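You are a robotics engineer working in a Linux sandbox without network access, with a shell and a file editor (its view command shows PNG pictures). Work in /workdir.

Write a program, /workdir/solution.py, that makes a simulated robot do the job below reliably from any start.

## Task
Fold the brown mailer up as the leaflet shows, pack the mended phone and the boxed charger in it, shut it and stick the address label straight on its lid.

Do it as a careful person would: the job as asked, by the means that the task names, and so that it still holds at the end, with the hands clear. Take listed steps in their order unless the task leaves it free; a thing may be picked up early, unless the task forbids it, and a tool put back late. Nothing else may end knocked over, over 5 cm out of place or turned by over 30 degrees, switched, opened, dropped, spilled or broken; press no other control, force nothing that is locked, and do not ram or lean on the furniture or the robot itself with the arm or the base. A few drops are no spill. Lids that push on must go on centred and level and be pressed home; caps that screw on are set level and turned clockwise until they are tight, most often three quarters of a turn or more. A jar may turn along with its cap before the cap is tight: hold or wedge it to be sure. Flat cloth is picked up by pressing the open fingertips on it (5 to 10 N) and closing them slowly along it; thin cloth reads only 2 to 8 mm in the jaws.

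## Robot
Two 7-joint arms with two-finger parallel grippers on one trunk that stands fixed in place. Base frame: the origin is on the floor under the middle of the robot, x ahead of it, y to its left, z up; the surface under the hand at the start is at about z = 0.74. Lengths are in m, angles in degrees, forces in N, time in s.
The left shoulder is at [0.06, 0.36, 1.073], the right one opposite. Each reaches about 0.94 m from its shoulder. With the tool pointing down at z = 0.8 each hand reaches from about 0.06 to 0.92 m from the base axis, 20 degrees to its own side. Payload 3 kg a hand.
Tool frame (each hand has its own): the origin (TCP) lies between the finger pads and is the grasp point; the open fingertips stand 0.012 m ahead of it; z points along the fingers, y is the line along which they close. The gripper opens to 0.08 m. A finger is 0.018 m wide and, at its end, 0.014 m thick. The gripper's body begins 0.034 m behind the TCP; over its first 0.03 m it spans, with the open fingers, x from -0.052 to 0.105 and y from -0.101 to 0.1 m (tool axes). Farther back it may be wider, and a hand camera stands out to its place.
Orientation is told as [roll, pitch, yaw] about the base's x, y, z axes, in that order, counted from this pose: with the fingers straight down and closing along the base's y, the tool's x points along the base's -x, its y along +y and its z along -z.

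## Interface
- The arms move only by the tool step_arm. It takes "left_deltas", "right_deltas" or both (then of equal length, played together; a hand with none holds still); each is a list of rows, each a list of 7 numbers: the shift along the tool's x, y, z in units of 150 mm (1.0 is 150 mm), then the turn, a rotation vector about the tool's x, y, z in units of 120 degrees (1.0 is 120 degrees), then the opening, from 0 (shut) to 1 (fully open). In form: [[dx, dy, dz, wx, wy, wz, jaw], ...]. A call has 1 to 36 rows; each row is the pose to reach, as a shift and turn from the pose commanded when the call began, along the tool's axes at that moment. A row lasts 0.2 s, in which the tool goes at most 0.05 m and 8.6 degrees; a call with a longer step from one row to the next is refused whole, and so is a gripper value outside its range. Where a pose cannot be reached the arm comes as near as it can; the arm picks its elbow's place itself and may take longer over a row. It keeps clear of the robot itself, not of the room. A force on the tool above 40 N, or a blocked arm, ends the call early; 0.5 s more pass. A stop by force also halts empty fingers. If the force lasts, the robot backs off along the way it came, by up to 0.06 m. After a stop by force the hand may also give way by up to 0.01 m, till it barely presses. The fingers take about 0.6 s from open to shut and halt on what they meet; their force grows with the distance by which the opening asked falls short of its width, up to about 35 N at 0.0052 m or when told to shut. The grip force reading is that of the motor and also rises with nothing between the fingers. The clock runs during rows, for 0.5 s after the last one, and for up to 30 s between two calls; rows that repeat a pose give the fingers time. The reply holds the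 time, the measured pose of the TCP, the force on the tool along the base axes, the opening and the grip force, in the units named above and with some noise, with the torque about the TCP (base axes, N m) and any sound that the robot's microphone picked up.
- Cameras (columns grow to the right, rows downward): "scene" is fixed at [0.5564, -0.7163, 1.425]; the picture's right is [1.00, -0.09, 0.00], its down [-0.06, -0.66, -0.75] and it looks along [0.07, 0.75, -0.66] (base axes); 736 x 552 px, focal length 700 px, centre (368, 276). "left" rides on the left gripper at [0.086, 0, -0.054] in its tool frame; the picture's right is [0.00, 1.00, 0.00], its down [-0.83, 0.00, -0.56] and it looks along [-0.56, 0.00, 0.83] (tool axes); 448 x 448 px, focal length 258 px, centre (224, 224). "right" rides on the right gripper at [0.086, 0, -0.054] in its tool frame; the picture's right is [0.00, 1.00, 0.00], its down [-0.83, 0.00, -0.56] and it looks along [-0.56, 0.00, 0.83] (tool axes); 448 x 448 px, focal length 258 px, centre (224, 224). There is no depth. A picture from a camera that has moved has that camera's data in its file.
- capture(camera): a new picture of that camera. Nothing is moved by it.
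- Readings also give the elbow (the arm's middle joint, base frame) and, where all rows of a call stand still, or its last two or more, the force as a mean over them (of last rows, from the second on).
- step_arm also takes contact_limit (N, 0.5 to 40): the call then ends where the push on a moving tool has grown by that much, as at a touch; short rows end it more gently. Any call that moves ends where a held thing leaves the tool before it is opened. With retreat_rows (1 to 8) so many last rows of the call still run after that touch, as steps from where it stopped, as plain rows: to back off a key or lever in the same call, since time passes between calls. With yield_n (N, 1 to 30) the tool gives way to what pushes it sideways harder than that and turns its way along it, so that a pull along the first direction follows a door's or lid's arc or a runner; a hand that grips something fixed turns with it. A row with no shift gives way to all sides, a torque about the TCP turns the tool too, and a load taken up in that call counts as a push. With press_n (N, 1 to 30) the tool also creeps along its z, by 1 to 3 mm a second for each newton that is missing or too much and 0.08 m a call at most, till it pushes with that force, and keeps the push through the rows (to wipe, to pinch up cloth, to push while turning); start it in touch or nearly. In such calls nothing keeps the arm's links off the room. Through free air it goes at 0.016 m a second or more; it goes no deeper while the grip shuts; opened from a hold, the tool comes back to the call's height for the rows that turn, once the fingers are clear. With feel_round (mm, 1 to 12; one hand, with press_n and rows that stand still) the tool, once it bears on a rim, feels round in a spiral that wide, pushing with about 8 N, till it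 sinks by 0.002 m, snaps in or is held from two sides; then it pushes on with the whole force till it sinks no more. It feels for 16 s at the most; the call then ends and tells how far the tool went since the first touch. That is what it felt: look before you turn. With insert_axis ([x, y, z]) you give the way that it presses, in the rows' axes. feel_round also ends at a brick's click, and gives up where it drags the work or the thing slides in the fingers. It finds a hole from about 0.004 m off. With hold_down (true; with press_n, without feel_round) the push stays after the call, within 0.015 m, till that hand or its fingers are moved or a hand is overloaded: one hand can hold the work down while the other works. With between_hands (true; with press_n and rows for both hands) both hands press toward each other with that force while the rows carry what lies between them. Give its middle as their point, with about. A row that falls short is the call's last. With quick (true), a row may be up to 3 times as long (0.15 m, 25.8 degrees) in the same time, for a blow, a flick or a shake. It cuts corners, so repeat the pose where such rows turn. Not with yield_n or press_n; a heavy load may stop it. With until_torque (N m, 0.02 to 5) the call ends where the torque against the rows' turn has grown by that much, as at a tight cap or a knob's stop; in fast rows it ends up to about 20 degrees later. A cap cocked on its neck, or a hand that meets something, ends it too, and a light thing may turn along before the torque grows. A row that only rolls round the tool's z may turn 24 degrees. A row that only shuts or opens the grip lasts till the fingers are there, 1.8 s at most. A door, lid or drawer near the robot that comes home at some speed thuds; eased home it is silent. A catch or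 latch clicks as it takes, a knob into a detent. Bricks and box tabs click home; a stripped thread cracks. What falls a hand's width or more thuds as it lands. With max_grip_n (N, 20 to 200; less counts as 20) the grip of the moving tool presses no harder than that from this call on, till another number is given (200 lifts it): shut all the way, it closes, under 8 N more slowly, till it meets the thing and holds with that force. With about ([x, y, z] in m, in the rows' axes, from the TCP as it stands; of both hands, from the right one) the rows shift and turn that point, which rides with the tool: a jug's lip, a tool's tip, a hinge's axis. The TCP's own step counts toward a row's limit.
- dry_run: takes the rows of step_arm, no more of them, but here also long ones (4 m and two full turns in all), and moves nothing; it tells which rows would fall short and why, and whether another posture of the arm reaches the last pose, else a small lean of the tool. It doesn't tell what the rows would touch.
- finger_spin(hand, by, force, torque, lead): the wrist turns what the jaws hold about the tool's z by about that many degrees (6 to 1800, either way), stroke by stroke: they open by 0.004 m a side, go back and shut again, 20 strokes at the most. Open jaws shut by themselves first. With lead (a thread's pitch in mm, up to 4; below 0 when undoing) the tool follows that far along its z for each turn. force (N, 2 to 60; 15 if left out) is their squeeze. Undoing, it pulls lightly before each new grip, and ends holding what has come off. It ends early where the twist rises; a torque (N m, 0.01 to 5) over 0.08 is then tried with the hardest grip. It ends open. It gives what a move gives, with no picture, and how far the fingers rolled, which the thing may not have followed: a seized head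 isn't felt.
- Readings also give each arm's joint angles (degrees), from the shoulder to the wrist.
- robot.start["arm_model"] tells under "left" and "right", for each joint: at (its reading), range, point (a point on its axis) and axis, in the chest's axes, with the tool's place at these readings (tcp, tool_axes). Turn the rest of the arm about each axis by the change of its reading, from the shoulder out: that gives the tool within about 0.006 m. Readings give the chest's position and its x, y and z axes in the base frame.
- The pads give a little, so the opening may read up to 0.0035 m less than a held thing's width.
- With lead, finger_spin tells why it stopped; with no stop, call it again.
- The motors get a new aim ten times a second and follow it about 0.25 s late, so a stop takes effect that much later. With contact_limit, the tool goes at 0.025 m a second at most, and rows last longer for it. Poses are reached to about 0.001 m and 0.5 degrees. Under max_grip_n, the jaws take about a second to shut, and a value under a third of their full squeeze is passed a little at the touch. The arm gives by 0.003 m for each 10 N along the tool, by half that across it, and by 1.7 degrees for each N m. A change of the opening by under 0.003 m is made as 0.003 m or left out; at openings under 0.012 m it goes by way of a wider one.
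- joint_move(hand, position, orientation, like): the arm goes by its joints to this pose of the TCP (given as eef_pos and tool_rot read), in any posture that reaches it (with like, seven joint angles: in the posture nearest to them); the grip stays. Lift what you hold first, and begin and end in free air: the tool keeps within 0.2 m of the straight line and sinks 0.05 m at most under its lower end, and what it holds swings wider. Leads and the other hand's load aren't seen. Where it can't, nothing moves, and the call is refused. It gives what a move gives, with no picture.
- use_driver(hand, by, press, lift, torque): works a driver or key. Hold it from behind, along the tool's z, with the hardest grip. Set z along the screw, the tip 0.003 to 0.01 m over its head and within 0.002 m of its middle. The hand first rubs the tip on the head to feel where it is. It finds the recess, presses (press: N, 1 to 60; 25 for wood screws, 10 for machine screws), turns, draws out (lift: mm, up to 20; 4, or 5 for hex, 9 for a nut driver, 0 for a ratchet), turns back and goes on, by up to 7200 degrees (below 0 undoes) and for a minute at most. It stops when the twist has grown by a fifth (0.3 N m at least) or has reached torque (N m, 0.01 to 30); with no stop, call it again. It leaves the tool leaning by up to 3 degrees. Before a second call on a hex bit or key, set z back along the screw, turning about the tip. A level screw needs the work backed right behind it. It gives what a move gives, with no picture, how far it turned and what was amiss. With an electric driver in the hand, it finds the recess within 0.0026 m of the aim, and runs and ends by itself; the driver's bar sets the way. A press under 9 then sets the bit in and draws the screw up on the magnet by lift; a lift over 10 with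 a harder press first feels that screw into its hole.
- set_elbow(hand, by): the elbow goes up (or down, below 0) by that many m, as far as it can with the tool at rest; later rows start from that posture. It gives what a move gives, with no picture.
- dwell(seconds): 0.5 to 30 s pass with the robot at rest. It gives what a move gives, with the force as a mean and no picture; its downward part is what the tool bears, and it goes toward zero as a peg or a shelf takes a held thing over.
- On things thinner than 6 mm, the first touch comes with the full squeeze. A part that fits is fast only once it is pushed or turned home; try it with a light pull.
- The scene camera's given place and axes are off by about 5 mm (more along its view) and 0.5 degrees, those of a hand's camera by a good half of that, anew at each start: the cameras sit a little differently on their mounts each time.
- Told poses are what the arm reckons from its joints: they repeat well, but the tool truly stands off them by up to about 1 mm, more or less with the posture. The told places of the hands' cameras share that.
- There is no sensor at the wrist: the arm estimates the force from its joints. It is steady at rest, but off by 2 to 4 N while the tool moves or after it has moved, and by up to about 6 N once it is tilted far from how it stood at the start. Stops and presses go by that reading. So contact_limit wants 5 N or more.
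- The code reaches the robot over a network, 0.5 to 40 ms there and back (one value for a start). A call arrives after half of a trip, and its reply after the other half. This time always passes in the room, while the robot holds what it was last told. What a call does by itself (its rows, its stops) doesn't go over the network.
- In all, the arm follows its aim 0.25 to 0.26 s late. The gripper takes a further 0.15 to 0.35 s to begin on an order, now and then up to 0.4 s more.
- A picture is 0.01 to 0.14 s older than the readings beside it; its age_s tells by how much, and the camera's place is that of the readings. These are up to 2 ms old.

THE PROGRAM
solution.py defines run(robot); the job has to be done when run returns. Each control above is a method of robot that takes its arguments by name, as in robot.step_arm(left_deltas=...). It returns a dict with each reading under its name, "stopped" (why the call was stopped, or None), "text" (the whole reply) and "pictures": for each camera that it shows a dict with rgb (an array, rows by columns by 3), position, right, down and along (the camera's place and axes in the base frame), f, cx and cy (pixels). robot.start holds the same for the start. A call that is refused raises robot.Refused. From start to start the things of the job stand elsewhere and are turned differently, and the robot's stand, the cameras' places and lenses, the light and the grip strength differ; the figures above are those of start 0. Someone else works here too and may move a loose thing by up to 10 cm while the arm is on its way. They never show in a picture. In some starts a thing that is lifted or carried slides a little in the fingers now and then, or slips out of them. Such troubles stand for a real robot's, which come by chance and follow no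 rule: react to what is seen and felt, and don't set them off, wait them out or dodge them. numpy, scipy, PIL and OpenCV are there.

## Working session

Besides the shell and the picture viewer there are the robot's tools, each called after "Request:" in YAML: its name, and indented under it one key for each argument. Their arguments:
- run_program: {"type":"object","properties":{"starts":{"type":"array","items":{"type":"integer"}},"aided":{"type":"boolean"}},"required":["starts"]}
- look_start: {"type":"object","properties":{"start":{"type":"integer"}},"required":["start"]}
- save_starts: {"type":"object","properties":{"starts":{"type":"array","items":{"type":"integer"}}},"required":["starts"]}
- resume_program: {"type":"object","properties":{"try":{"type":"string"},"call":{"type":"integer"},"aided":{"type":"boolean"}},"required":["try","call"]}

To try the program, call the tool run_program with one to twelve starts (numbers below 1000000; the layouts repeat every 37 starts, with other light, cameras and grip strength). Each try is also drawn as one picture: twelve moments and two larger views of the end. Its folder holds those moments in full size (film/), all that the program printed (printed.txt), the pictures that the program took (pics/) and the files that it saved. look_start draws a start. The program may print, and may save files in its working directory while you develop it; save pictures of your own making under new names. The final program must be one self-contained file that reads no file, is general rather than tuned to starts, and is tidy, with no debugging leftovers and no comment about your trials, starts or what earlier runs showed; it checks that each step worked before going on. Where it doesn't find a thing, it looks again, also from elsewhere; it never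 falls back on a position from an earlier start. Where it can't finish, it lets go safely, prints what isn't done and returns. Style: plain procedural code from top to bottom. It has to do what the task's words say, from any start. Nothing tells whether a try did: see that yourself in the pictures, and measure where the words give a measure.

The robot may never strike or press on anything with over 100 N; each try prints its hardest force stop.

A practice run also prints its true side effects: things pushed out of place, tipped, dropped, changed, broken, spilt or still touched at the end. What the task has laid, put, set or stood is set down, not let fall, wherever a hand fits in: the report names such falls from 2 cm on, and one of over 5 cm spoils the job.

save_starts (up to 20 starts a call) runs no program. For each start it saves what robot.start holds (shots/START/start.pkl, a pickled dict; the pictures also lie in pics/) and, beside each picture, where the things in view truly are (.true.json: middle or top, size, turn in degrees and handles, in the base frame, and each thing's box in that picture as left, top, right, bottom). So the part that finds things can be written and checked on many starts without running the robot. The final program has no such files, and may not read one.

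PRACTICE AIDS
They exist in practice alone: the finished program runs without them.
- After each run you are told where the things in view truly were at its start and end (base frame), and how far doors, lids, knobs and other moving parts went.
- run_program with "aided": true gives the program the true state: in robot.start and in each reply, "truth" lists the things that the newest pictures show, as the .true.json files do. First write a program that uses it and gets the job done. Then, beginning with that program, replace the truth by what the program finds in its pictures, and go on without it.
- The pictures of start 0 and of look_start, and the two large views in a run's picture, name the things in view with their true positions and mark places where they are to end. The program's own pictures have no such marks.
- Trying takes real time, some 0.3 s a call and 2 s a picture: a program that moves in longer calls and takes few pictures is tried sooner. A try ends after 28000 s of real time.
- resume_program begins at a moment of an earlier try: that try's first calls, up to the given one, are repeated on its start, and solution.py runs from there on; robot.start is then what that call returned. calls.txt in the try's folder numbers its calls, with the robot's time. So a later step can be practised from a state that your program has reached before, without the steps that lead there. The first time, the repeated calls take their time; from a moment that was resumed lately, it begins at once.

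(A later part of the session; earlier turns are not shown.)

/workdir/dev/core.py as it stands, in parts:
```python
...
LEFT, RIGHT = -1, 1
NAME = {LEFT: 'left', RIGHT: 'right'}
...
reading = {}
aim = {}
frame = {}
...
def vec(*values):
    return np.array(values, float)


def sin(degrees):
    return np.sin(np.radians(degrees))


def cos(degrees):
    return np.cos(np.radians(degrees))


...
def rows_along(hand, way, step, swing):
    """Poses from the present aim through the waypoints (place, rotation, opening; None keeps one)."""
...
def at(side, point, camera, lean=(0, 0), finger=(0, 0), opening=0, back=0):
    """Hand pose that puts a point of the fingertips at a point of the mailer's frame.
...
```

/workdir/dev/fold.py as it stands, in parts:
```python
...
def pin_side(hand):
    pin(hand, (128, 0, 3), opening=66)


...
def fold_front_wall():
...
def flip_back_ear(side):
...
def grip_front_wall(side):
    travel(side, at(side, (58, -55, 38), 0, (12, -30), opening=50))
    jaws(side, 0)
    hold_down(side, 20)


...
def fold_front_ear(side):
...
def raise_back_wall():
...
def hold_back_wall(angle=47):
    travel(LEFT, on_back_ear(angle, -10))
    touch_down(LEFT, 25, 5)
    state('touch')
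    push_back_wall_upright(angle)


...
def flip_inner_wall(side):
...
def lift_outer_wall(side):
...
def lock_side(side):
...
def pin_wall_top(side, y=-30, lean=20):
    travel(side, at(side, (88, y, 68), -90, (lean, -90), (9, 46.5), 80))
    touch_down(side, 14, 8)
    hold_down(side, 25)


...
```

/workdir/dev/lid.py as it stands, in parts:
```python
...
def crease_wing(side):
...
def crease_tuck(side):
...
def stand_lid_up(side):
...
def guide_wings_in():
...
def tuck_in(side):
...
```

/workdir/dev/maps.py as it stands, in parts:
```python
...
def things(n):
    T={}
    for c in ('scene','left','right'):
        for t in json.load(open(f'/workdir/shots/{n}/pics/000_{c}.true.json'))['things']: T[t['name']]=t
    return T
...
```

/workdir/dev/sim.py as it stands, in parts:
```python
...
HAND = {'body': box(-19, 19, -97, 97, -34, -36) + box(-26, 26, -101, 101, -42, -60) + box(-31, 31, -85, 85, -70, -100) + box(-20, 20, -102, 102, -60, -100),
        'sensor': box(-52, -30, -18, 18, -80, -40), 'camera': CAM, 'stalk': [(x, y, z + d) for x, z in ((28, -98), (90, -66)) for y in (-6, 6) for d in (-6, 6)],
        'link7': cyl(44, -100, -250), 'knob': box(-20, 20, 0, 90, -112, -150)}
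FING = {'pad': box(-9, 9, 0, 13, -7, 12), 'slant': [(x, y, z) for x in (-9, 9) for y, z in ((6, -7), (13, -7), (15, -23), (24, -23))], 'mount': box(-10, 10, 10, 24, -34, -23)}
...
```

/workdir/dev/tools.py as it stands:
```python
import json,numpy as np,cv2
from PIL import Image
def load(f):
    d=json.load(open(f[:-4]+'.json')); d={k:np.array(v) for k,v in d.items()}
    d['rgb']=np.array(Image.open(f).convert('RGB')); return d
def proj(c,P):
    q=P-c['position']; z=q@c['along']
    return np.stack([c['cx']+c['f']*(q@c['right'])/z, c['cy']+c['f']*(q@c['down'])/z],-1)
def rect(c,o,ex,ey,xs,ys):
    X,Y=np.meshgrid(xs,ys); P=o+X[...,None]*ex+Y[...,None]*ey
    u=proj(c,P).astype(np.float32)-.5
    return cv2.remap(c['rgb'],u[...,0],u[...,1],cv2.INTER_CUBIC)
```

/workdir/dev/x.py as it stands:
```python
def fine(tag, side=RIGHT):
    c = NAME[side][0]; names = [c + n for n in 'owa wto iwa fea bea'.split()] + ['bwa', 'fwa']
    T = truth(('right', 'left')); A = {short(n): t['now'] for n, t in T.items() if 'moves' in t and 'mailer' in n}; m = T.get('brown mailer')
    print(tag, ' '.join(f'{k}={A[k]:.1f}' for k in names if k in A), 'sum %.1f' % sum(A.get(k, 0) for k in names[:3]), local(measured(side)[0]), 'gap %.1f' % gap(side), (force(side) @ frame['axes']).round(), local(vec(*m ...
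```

View /workdir/view/a.png

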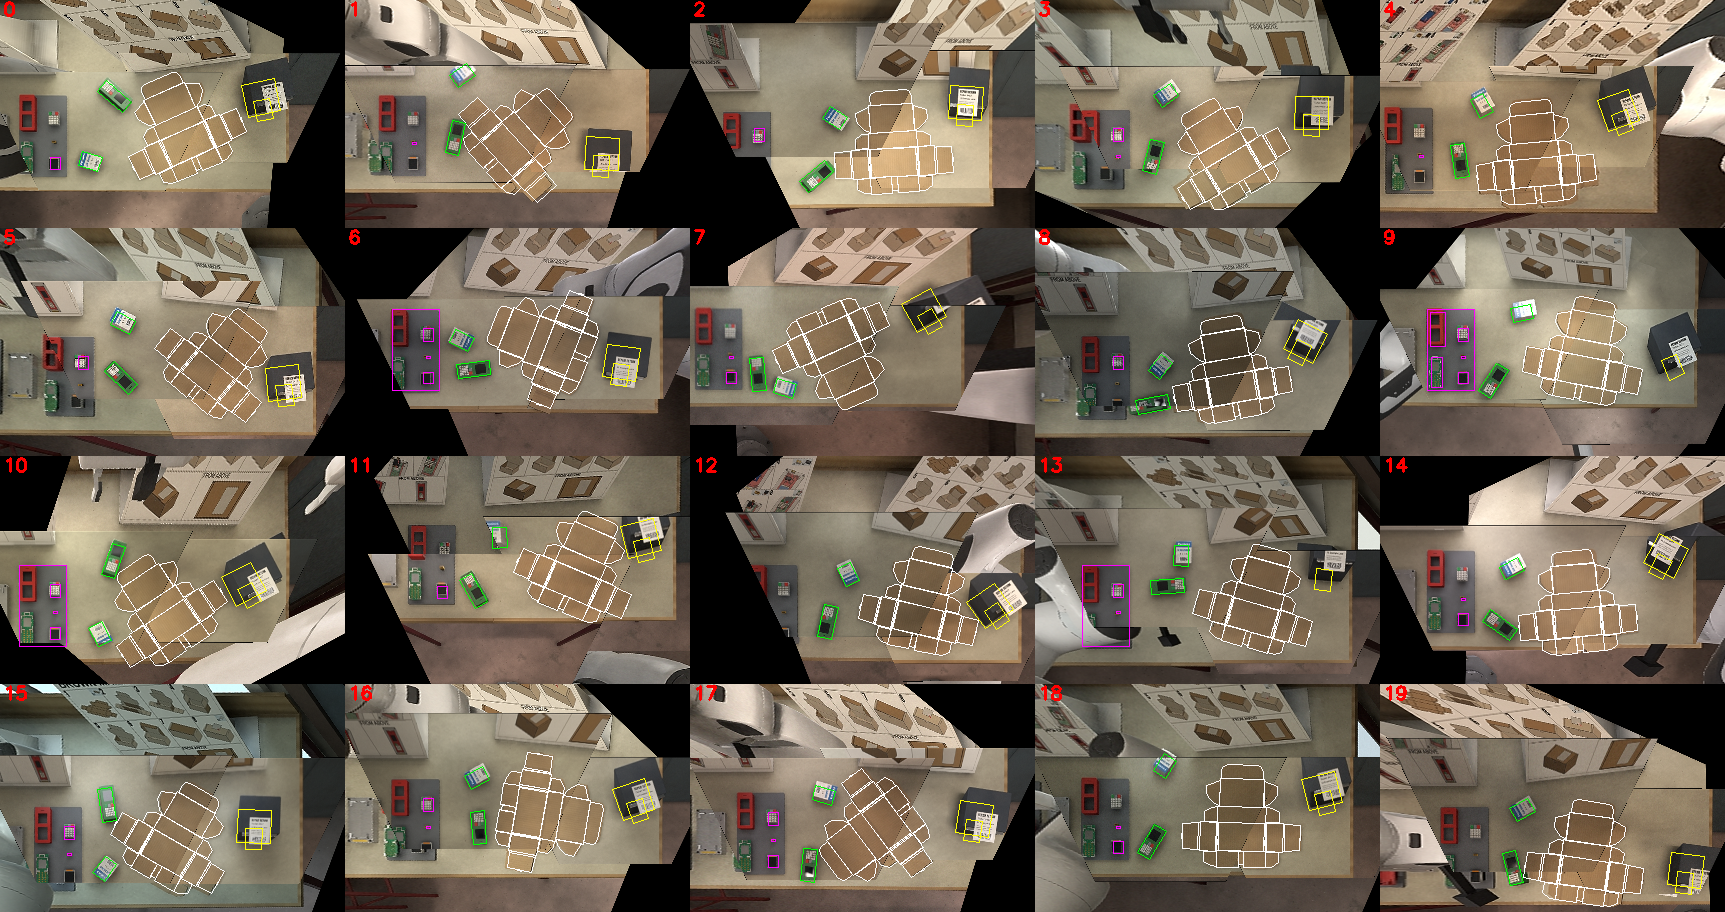

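```bash
cd /workdir && cat > dev/kin.py <<'E'
"""kinematic pass: collects every commanded pose of the sequence in the mailer frame"""
import sys; sys.path.insert(0,'/workdir/dev')
import sim, arm
for f in ('core','dbg','x','fold','lid'): exec(compile(open(f'/workdir/dev/{f}.py').read(),f,'exec'))
POSES=[]; STEP=['']
def move(ways, step=40., swing=8., **o):
    for h,w in ways.items():
        rows=rows_along(h,w,step,swing)
        if 'contact_limit' in o: rows=rows[:max(1,int(len(rows)*.57))]
        POSES.extend((STEP[0],h,*r) for r in rows); aim[h]=rows[-1]
    return 'x' if 'contact_limit' in o else None
def cross(h,p,R): aim[h]=(p,R,aim[h][2])
def state(*a,**k): pass
fine=mark=true_frame=state
def measured(h): return aim[h][:2]
def force(h): return np.zeros(3)
class Rb:
    def dwell(s,**k): return {}
robot=Rb(); reading['text']='click'
frame.update(origin=vec(0,0,0),axes=np.eye(3))
for h in NAME: aim[h]=at(h,(200,0,250),0)
import io,contextlib
with contextlib.redirect_stdout(io.StringIO()):
  for s in '''pin_side(LEFT) flip_back_ear(RIGHT) pin_side(RIGHT) flip_back_ear(LEFT) fold_front_wall() grip_front_wall(LEFT) fold_front_ear(RIGHT) grip_front_wall(RIGHT) fold_front_ear(LEFT)
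    flip_inner_wall(RIGHT) raise_back_wall() lift_outer_wall(RIGHT) hold_back_wall() lock_side(RIGHT) pin_wall_top(RIGHT) flip_inner_wall(LEFT) lift_outer_wall(LEFT) lock_side(LEFT) crease_wing(LEFT) pin_wall_top(LEFT) crease_wing(RIGHT) crease_tuck(RIGHT) pin_wall_top(LEFT,-44,25) stand_lid_up(RIGHT) guide_wings_in() tuck_in(RIGHT)'''.split():
    STEP[0]=s; eval(s)
H=np.array(sum(sim.HAND.values(),[]),float)
def hull(p,R,o): return np.r_[H,[(x,s*(y+o/2),z) for v in sim.FING.values() for x,y,z in v for s in (1,-1)]]@R.T+p
exec(sys.argv[1])
E
python3 dev/kin.py "
import itertools
for k,g in itertools.groupby(POSES,lambda t:t[0]):
    P=np.concatenate([hull(*t[2:]) for t in g]); s='%-26s'%k
    for z in (24,80):
        Q=P[P[:,2]<z]
        s+=' | z<%d X %4.0f %4.0f Y %4.0f %4.0f'%(z,*([Q[:,0].min(),Q[:,0].max(),Q[:,1].min(),Q[:,1].max()] if len(Q) else [0]*4))
    print(s,'| Ymax %.0f at z %.0f'%tuple(P[P[:,1].argmax(),1:]))
print(arm.M['right']['range']); print(np.array(arm.M['right']['point']).round(3), arm.M['right']['at'])
"
python3 - <<'E'
import sys; sys.path.insert(0,'/workdir/dev')
from maps import *
print(things(6)['parts mat'], things(6)['display module'])
for n in range(37):
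    T=things(n); f=T['label feeder']; a=np.radians(f['yaw']); R=np.array([[np.cos(a),-np.sin(a)],[np.sin(a),np.cos(a)]]); C=np.array([(1,1),(1,-1),(-1,-1),(-1,1)])*[60,59]@R.T+np.array(f['centre'][:2])*1000
    o=[(t['centre'][0]*1000-{'dis':0,'ear':75,'key':155}[k[:3]],t['centre'][1]*1000) for k,t in T.items() if k[:3] in('dis','ear','key')]
    if o: print(n,'dx %.0f dy %.0f'%o[0],'feeder rel: x %.0f..%.0f left %.0f'%(C[:,0].min()-o[0][0],C[:,0].max()-o[0][0],o[0][1]-C[:,1].max()),end=' || ' if n%2==0 else '\n')
E
```

```text
pin_side(LEFT)             | z<24 X -133 -111 Y  -46   46 | z<80 X -249  -83 Y -102  102 | Ymax 102 at z 322
flip_back_ear(RIGHT)       | z<24 X   40  173 Y   64   82 | z<80 X  -49  261 Y  -41  125 | Ymax 125 at z 230
pin_side(RIGHT)            | z<24 X  111  133 Y  -46   46 | z<80 X   83  249 Y -102  102 | Ymax 125 at z 196
flip_back_ear(LEFT)        | z<24 X -173  -40 Y   64   82 | z<80 X -261   49 Y  -97  125 | Ymax 125 at z 230
fold_front_wall()          | z<24 X -141   39 Y -148  165 | z<80 X -164  228 Y -236  214 | Ymax 214 at z 213
grip_front_wall(LEFT)      | z<24 X    0    0 Y    0    0 | z<80 X -165  -21 Y -161  213 | Ymax 214 at z 113
fold_front_ear(RIGHT)      | z<24 X   82  130 Y -120  -59 | z<80 X    4  221 Y -203   64 | Ymax 70 at z 99
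grip_front_wall(RIGHT)     | z<24 X    0    0 Y    0    0 | z<80 X   47  165 Y -161  -10 | Ymax 70 at z 184
fold_front_ear(LEFT)       | z<24 X -130  -82 Y -120  -59 | z<80 X -221   -4 Y -203   64 | Ymax 70 at z 99
flip_inner_wall(RIGHT)     | z<24 X  116  242 Y  -48   48 | z<80 X   49  344 Y -102  102 | Ymax 102 at z 210
raise_back_wall()          | z<24 X    0    0 Y    0    0 | z<80 X -235  -33 Y -121  121 | Ymax 153 at z 200
lift_outer_wall(RIGHT)     | z<24 X  149  223 Y  -48   48 | z<80 X   92  328 Y -102  102 | Ymax 102 at z 210
hold_back_wall()           | z<24 X    0    0 Y    0    0 | z<80 X -235  -33 Y -118   74 | Ymax 108 at z 174
lock_side(RIGHT)           | z<24 X   60  151 Y  -21   -3 | z<80 X -235  250 Y -118   48 | Ymax 102 at z 145
pin_wall_top(RIGHT)        | z<24 X    0    0 Y    0    0 | z<80 X   82  188 Y -132  -13 | Ymax 40 at z 206
flip_inner_wall(LEFT)      | z<24 X -256 -116 Y -142  -15 | z<80 X -344  -81 Y -163   15 | Ymax 50 at z 91
lift_outer_wall(LEFT)      | z<24 X -240 -137 Y -142  -17 | z<80 X -328  -76 Y -163  -15 | Ymax 50 at z 117
lock_side(LEFT)            | z<24 X -151  -60 Y  -21   -3 | z<80 X -250   13 Y -111   40 | Ymax 48 at z 161
crease_wing(LEFT)          | z<24 X    0    0 Y    0    0 | z<80 X    0    0 Y    0    0 | Ymax 154 at z 303
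pin_wall_top(LEFT)         | z<24 X    0    0 Y    0    0 | z<80 X -188  -82 Y -132  -13 | Ymax 50 at z 228
crease_wing(RIGHT)         | z<24 X    0    0 Y    0    0 | z<80 X    0    0 Y    0    0 | Ymax 154 at z 303
crease_tuck(RIGHT)         | z<24 X    0    0 Y    0    0 | z<80 X  -26   26 Y   26  157 | Ymax 230 at z 178
pin_wall_top(LEFT,-44,25)  | z<24 X    0    0 Y    0    0 | z<80 X -188  -82 Y -148  -28 | Ymax 10 at z 168
stand_lid_up(RIGHT)        | z<24 X    0    0 Y    0    0 | z<80 X    7   33 Y  159  189 | Ymax 320 at z 455
guide_wings_in()           | z<24 X    0    0 Y    0    0 | z<80 X -201  201 Y  -49    7 | Ymax 215 at z 465
tuck_in(RIGHT)             | z<24 X    0    0 Y    0    0 | z<80 X -119   66 Y -137   -1 | Ymax 94 at z 198
[[-164.0, 164.0], [-99.0, 99.0], [-164.0, 164.0], [6.0, 174.0], [-164.0, 164.0], [-33.0, 179.0], [-209.0, 119.0]]
[[ 0.1 -0.4  0. ]
 [ 0.1 -0.4  0. ]
 [ 0.  -0.4  0.3]
 [ 0.1 -0.4  0.3]
 [ 0.5 -0.3  0.2]
 [ 0.5 -0.3  0.2]
 [ 0.6 -0.3  0.1]] [0.41, -8.77, 3.5, 127.18, 0.61, 61.55, 3.58]Traceback (most recent call last):
  File "<stdin>", line 3, in <module>
KeyError: 'parts mat'
```

```bash
cd /workdir; ls; ls dev; cat mk.sh pr.sh
```

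```text
__pycache__
dev
mk.sh
mont.py
pics
pr.sh
runs
shots
solution.py
start0
view
arm.py
core.py
dbg.py
e1.py
e2.py
e3.py
e4.py
e5.py
e6.py
fold.py
kin.py
label.py
lib0.py
lid.py
maps.py
near.py
play.py
sim.py
states
t0.py
tools.py
x.py
x2.py
#!/bin/bash
# mk.sh 'body of run()' [first call number] : builds a practice solution.py
cd /workdir; { cat dev/core.py dev/dbg.py dev/x.py dev/fold.py dev/lid.py $EXTRA; echo; echo 'def run(the_robot):'; echo "    start(Counted(the_robot, ${2:-0}))"; echo '    try:'; echo "$1" | sed 's/^/        /'; echo '    except Trouble as t: print("TROUBLE", t)'; } > solution.py; python3 -m py_compile solution.py
#!/bin/bash
# pr.sh [from] [to]: compact print of the newest run
f=$(ls -d /workdir/runs/* | tail -1)/printed.txt; sed -n "${1:-1},${2:-999}p" $f | sed 's/ .bea=8[789]//g;s/ | d=/ /;s/dyaw=//;s/tilt=//;s/  */ /g' | cut -c1-150
```

```bash
cd /workdir; cat dev/core.py dev/dbg.py dev/x.py dev/x2.py
```

```text
import numpy as np
import cv2
from scipy.spatial.transform import Rotation

LEFT, RIGHT = -1, 1
NAME = {LEFT: 'left', RIGHT: 'right'}
DOWN = np.diag([-1., 1., -1.])

robot = None
STRICT = True
reading = {}
aim = {}
frame = {}


class Trouble(Exception):
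    """A step did not work."""


def vec(*values):
    return np.array(values, float)


def sin(degrees):
    return np.sin(np.radians(degrees))


def cos(degrees):
    return np.cos(np.radians(degrees))


def turn(axis, degrees):
    return Rotation.from_rotvec(np.asarray(axis, float) * np.radians(degrees)).as_matrix()


def spin(degrees):
    return turn((0, 0, 1), degrees)


def measured(hand):
    rotation = Rotation.from_euler('xyz', reading[NAME[hand] + '_tool_rot'], degrees=True).as_matrix() @ DOWN
    return np.array(reading[NAME[hand] + '_eef_pos']) * 1000, rotation


def gap(hand):
    return reading[NAME[hand] + '_finger_gap'] * 1000


def force(hand):
    return np.array(reading[NAME[hand] + '_wrist_force'])


def rows_along(hand, way, step, swing):
    """Poses from the present aim through the waypoints (place, rotation, opening; None keeps one)."""
    place, rotation, opening = aim[hand]
    rows = []
    for point in way:
        to, to_rotation, opening = [old if new is None else new for old, new in zip((place, rotation, opening), point)]
        axis = Rotation.from_matrix(rotation.T @ to_rotation).as_rotvec()
        count = max(1, int(np.ceil(max(np.linalg.norm(to - place) / step, np.degrees(np.linalg.norm(axis)) / swing) - 1e-6)))
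        for share in np.arange(1, count + 1) / count:
            rows.append((place + share * (to - place), rotation @ Rotation.from_rotvec(axis * share).as_matrix(), opening))
        place, rotation = to, to_rotation
    return rows


def move(ways, step=40., swing=8., **options):
    """Play waypoints for one or both hands. Tells why the move was stopped, or None."""
    paths = {hand: rows_along(hand, way, step, swing) for hand, way in ways.items()}
    length = max(map(len, paths.values()))
    for first in range(0, length, 36):
        deltas, last = {}, {}
        for hand, path in paths.items():
            place, rotation, _ = aim[hand]
            rows = (path + path[-1:] * length)[first:min(first + 36, length)]
            last[hand] = rows[-1]
            deltas[NAME[hand] + '_deltas'] = [
                [*map(float, rotation.T @ (to - place) / 150),
                 *map(float, Rotation.from_matrix(rotation.T @ to_rotation).as_rotvec(degrees=True) / 120),
                 float(np.clip(opening / 80, 0, 1))] for to, to_rotation, opening in rows]
        reading.update(robot.step_arm(**deltas, **options))
        stopped = reading['stopped']
        for hand, pose in last.items():
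            short = np.linalg.norm(measured(hand)[0] - pose[0]) > 12
            aim[hand] = (*measured(hand), pose[2]) if stopped or short or 'press_n' in options else pose
            if not stopped and 'out of reach' in reading['text']:
                aim[hand] = (*measured(hand), pose[2])
                stopped = f'the {NAME[hand]} arm fell short {local(measured(hand)[0])} of {local(pose[0])} ' + str(reading.get(NAME[hand] + '_joint angles')) + ' '.join(l for l in reading['text'].split('\n') if ':' not in l[:22])
        if stopped:
            if 'as much as was asked' not in stopped:
                print('   STOP', stopped[:400] if 'short' in stopped else stopped[:75])
                if STRICT: state('stopped'); raise Trouble(stopped[:60])
            return stopped


def go(hand, *way, **options):
    return move({hand: way}, **options)


def world(point):
    return frame['origin'] + frame['axes'] @ np.asarray(point, float)


def local(point):
    return (point - frame['origin']) @ frame['axes']


def at(side, point, camera, lean=(0, 0), finger=(0, 0), opening=0, back=0):
    """Hand pose that puts a point of the fingertips at a point of the mailer's frame.

    All is told for the right side and mirrored for the left. camera: bearing of the hand's camera;
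    lean: how far the wrist leans from upright, and its bearing; finger: the tip's point (tool x, y).
    """
    mirror = np.diag([side, 1., 1.])
    rotation = turn((-sin(lean[1]), cos(lean[1]), 0), lean[0]) @ spin(camera - 180) @ DOWN
    place = vec(*point) - rotation @ vec(*finger, 12 + back)
    return world(mirror @ place), frame['axes'] @ mirror @ rotation @ np.diag([1., side, 1.]), opening


def raised(pose, by):
    return pose[0] + vec(0, 0, by), pose[1], pose[2]


def jaws(hand, opening, **options):
    return go(hand, (None, None, opening), (None, None, None), **options)


def touch_down(hand, depth, limit=6):
    """Lower the hand slowly till it meets something. Tells how far it went, or None."""
    start = aim[hand][0][2]
    stopped = go(hand, raised(aim[hand], -depth), step=1., contact_limit=limit)
    return start - aim[hand][0][2] if stopped else None


def hold_down(hand, newtons=20):
    axis = aim[hand][1].T @ vec(0, 0, -1)
    return go(hand, *[(None, None, None)] * 5, press_n=newtons, hold_down=True, insert_axis=list(map(float, axis)))


def cross(hand, place, rotation):
    """Swing the arm to a pose in free air, with the elbow out to the side and away from the other arm."""
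    bearing = np.degrees(np.arctan2(rotation[0, 0], -hand * rotation[1, 0]))
    like = [-70, 55, 75, 140, -80, 60, float(np.clip(-35 - bearing, -200, 110))]
    angles = Rotation.from_matrix(rotation @ DOWN).as_euler('xyz', degrees=True)
    try:
        reading.update(robot.joint_move(hand=NAME[hand], position=list(map(float, place / 1000)),
                                        orientation=list(map(float, angles)), like=like))
        aim[hand] = (*measured(hand), aim[hand][2])
        if reading['stopped']: print('   JM', reading['stopped'][:200])
    except robot.Refused as why:
        print('   REFUSED', str(why)[:200])


def travel(hand, pose, height=150):
    """Rise, cross over at a safe height above the table, and sink to the pose."""
    level = max(frame['origin'][2] + height, pose[0][2])
    go(hand, raised(aim[hand], max(0, level - aim[hand][0][2])), (None, None, pose[2]))
    above = raised(pose, level - pose[0][2])
    cross(hand, *above[:2])
    easing = [raised(pose, by) for by in (30, 16, 7, 2) if pose[0][2] + by < level]
    return go(hand, above, *easing, pose)


def start(the_robot):
    global robot
    robot = the_robot
    reading.update(robot.start)
    if 'left_eef_pos' not in reading or 'capture' in reading.get('text', '')[:40]:
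        reading.update(robot.dwell(seconds=.5))
    for hand in NAME:
        aim[hand] = (*measured(hand), min(80, gap(hand)))
np.set_printoptions(precision=1, suppress=True, linewidth=200)
TRUTH = {}
def truth(cams=('right', 'left', 'scene'), need=None):
    TRUTH.clear()
    for c in cams:
        for t in robot.capture(camera=c).get('truth') or []: TRUTH[t['name']] = t
        if need and all(n in TRUTH for n in need): break
    return TRUTH
def true_frame():
    t = truth(need=['brown mailer']).get('brown mailer')
    if t is None: print('   (mailer unseen)'); return
    frame.update(origin=vec(t['centre'][0] * 1000, t['centre'][1] * 1000, 740), axes=spin(t['yaw']))
def short(n): return "".join(w[0] for w in n.split()[2:-1]) + n.split()[-1][:2]
def state(tag='', only=None, cams=('right', 'left')):
    T = truth(cams); m = T.get('brown mailer'); s = ''
    if m:
        d = local(vec(*m['centre']) * 1000); s = f"d=({d[0]:.0f},{d[1]:.0f},{d[2]:.0f}) dyaw={(m['yaw'] - np.degrees(np.arctan2(frame['axes'][1, 0], frame['axes'][0, 0])) + 180) % 360 - 180:.0f} tilt={m['tilt']}"
    A = ' '.join(f"{short(n)}={t['now']:.0f}" for n, t in sorted(T.items()) if 'moves' in t and 'mailer' in n and (abs(t['now']) > 2.5 if only is None else any(short(n).startswith(o) for o in only.split())))
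    F = ' '.join(f"{NAME[h][0].upper()}{(force(h) @ frame['axes']).round().astype(int)}" for h in NAME if np.abs(force(h)).max() > 2.5)
    E = '' if 'sim' in vars(robot) else 'sw ' + ' '.join(f'{swivel(h):.0f}' for h in NAME)
    snd = ''
    print(f'{tag}: {A} | {s} | {F} {E} {snd}', ('| ' + robot.contacts()) if 'sim' in vars(robot) else '')
    if 'sim' in vars(robot): robot.snap(tag)

class Counted:
    def __init__(s, r, n=0): s.r = r; s.n = n; s.start = r.start; s.Refused = r.Refused
    def __getattr__(s, k):
        f = getattr(s.r, k)
        def g(**kw):
            s.n += 1; out = f(**kw)
            extra = [l for l in out.get('text', '').split('\n') if 'sound' in l or 'click' in l or 'thud' in l]
            if extra: print('   SOUND', s.n, extra)
            return out
        return g
def mark(tag): print(f'== {tag} @{getattr(robot, "n", "")}')

def swivel(h):
    sh = vec(60, -360 * h, 1073); w = measured(h)[0] - measured(h)[1][:, 2] * 208; u = (w - sh) / np.linalg.norm(w - sh); up = vec(0, 0, 1) - u * u[2]; up /= np.linalg.norm(up); v = vec(*reading[NAME[h] + '_elbow']) * 1000 - sh
    return np.degrees(np.arctan2(v @ np.cross(u, up), v @ up)) * h
def true_thing(n):
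    t = truth(need=[n])[n]; return vec(*t['centre']) * 1000, t['yaw'], (50, 118, 17) if 'phone' in n else (52, 74, 19)
def fine(tag, side=RIGHT):
    c = NAME[side][0]; names = [c + n for n in 'owa wto iwa fea bea'.split()] + ['bwa', 'fwa']
    T = truth(('right', 'left')); A = {short(n): t['now'] for n, t in T.items() if 'moves' in t and 'mailer' in n}; m = T.get('brown mailer')
    print(tag, ' '.join(f'{k}={A[k]:.1f}' for k in names if k in A), 'sum %.1f' % sum(A.get(k, 0) for k in names[:3]), local(measured(side)[0]), 'gap %.1f' % gap(side), (force(side) @ frame['axes']).round(), local(vec(*m['centre']) * 1000).round()[:2] if m else '')
def camera_at(hand, eye, target, bearing):
    """pose with the camera at eye (mailer frame) looking at target; bearing: where the picture's down points"""
    a = vec(*target) - vec(*eye); a /= np.linalg.norm(a); d = vec(cos(bearing), sin(bearing), 0); d -= a * (a @ d); d /= np.linalg.norm(d); r = np.cross(d, a)
    R = np.column_stack([r, d, a]) @ np.column_stack([(0, 1, 0), (-.83, 0, -.56), (-.56, 0, .83)]).T
    u, _, v = np.linalg.svd(R); R = frame['axes'] @ u @ v
    return world(eye) - R @ vec(86, 0, -54), R, 0
```

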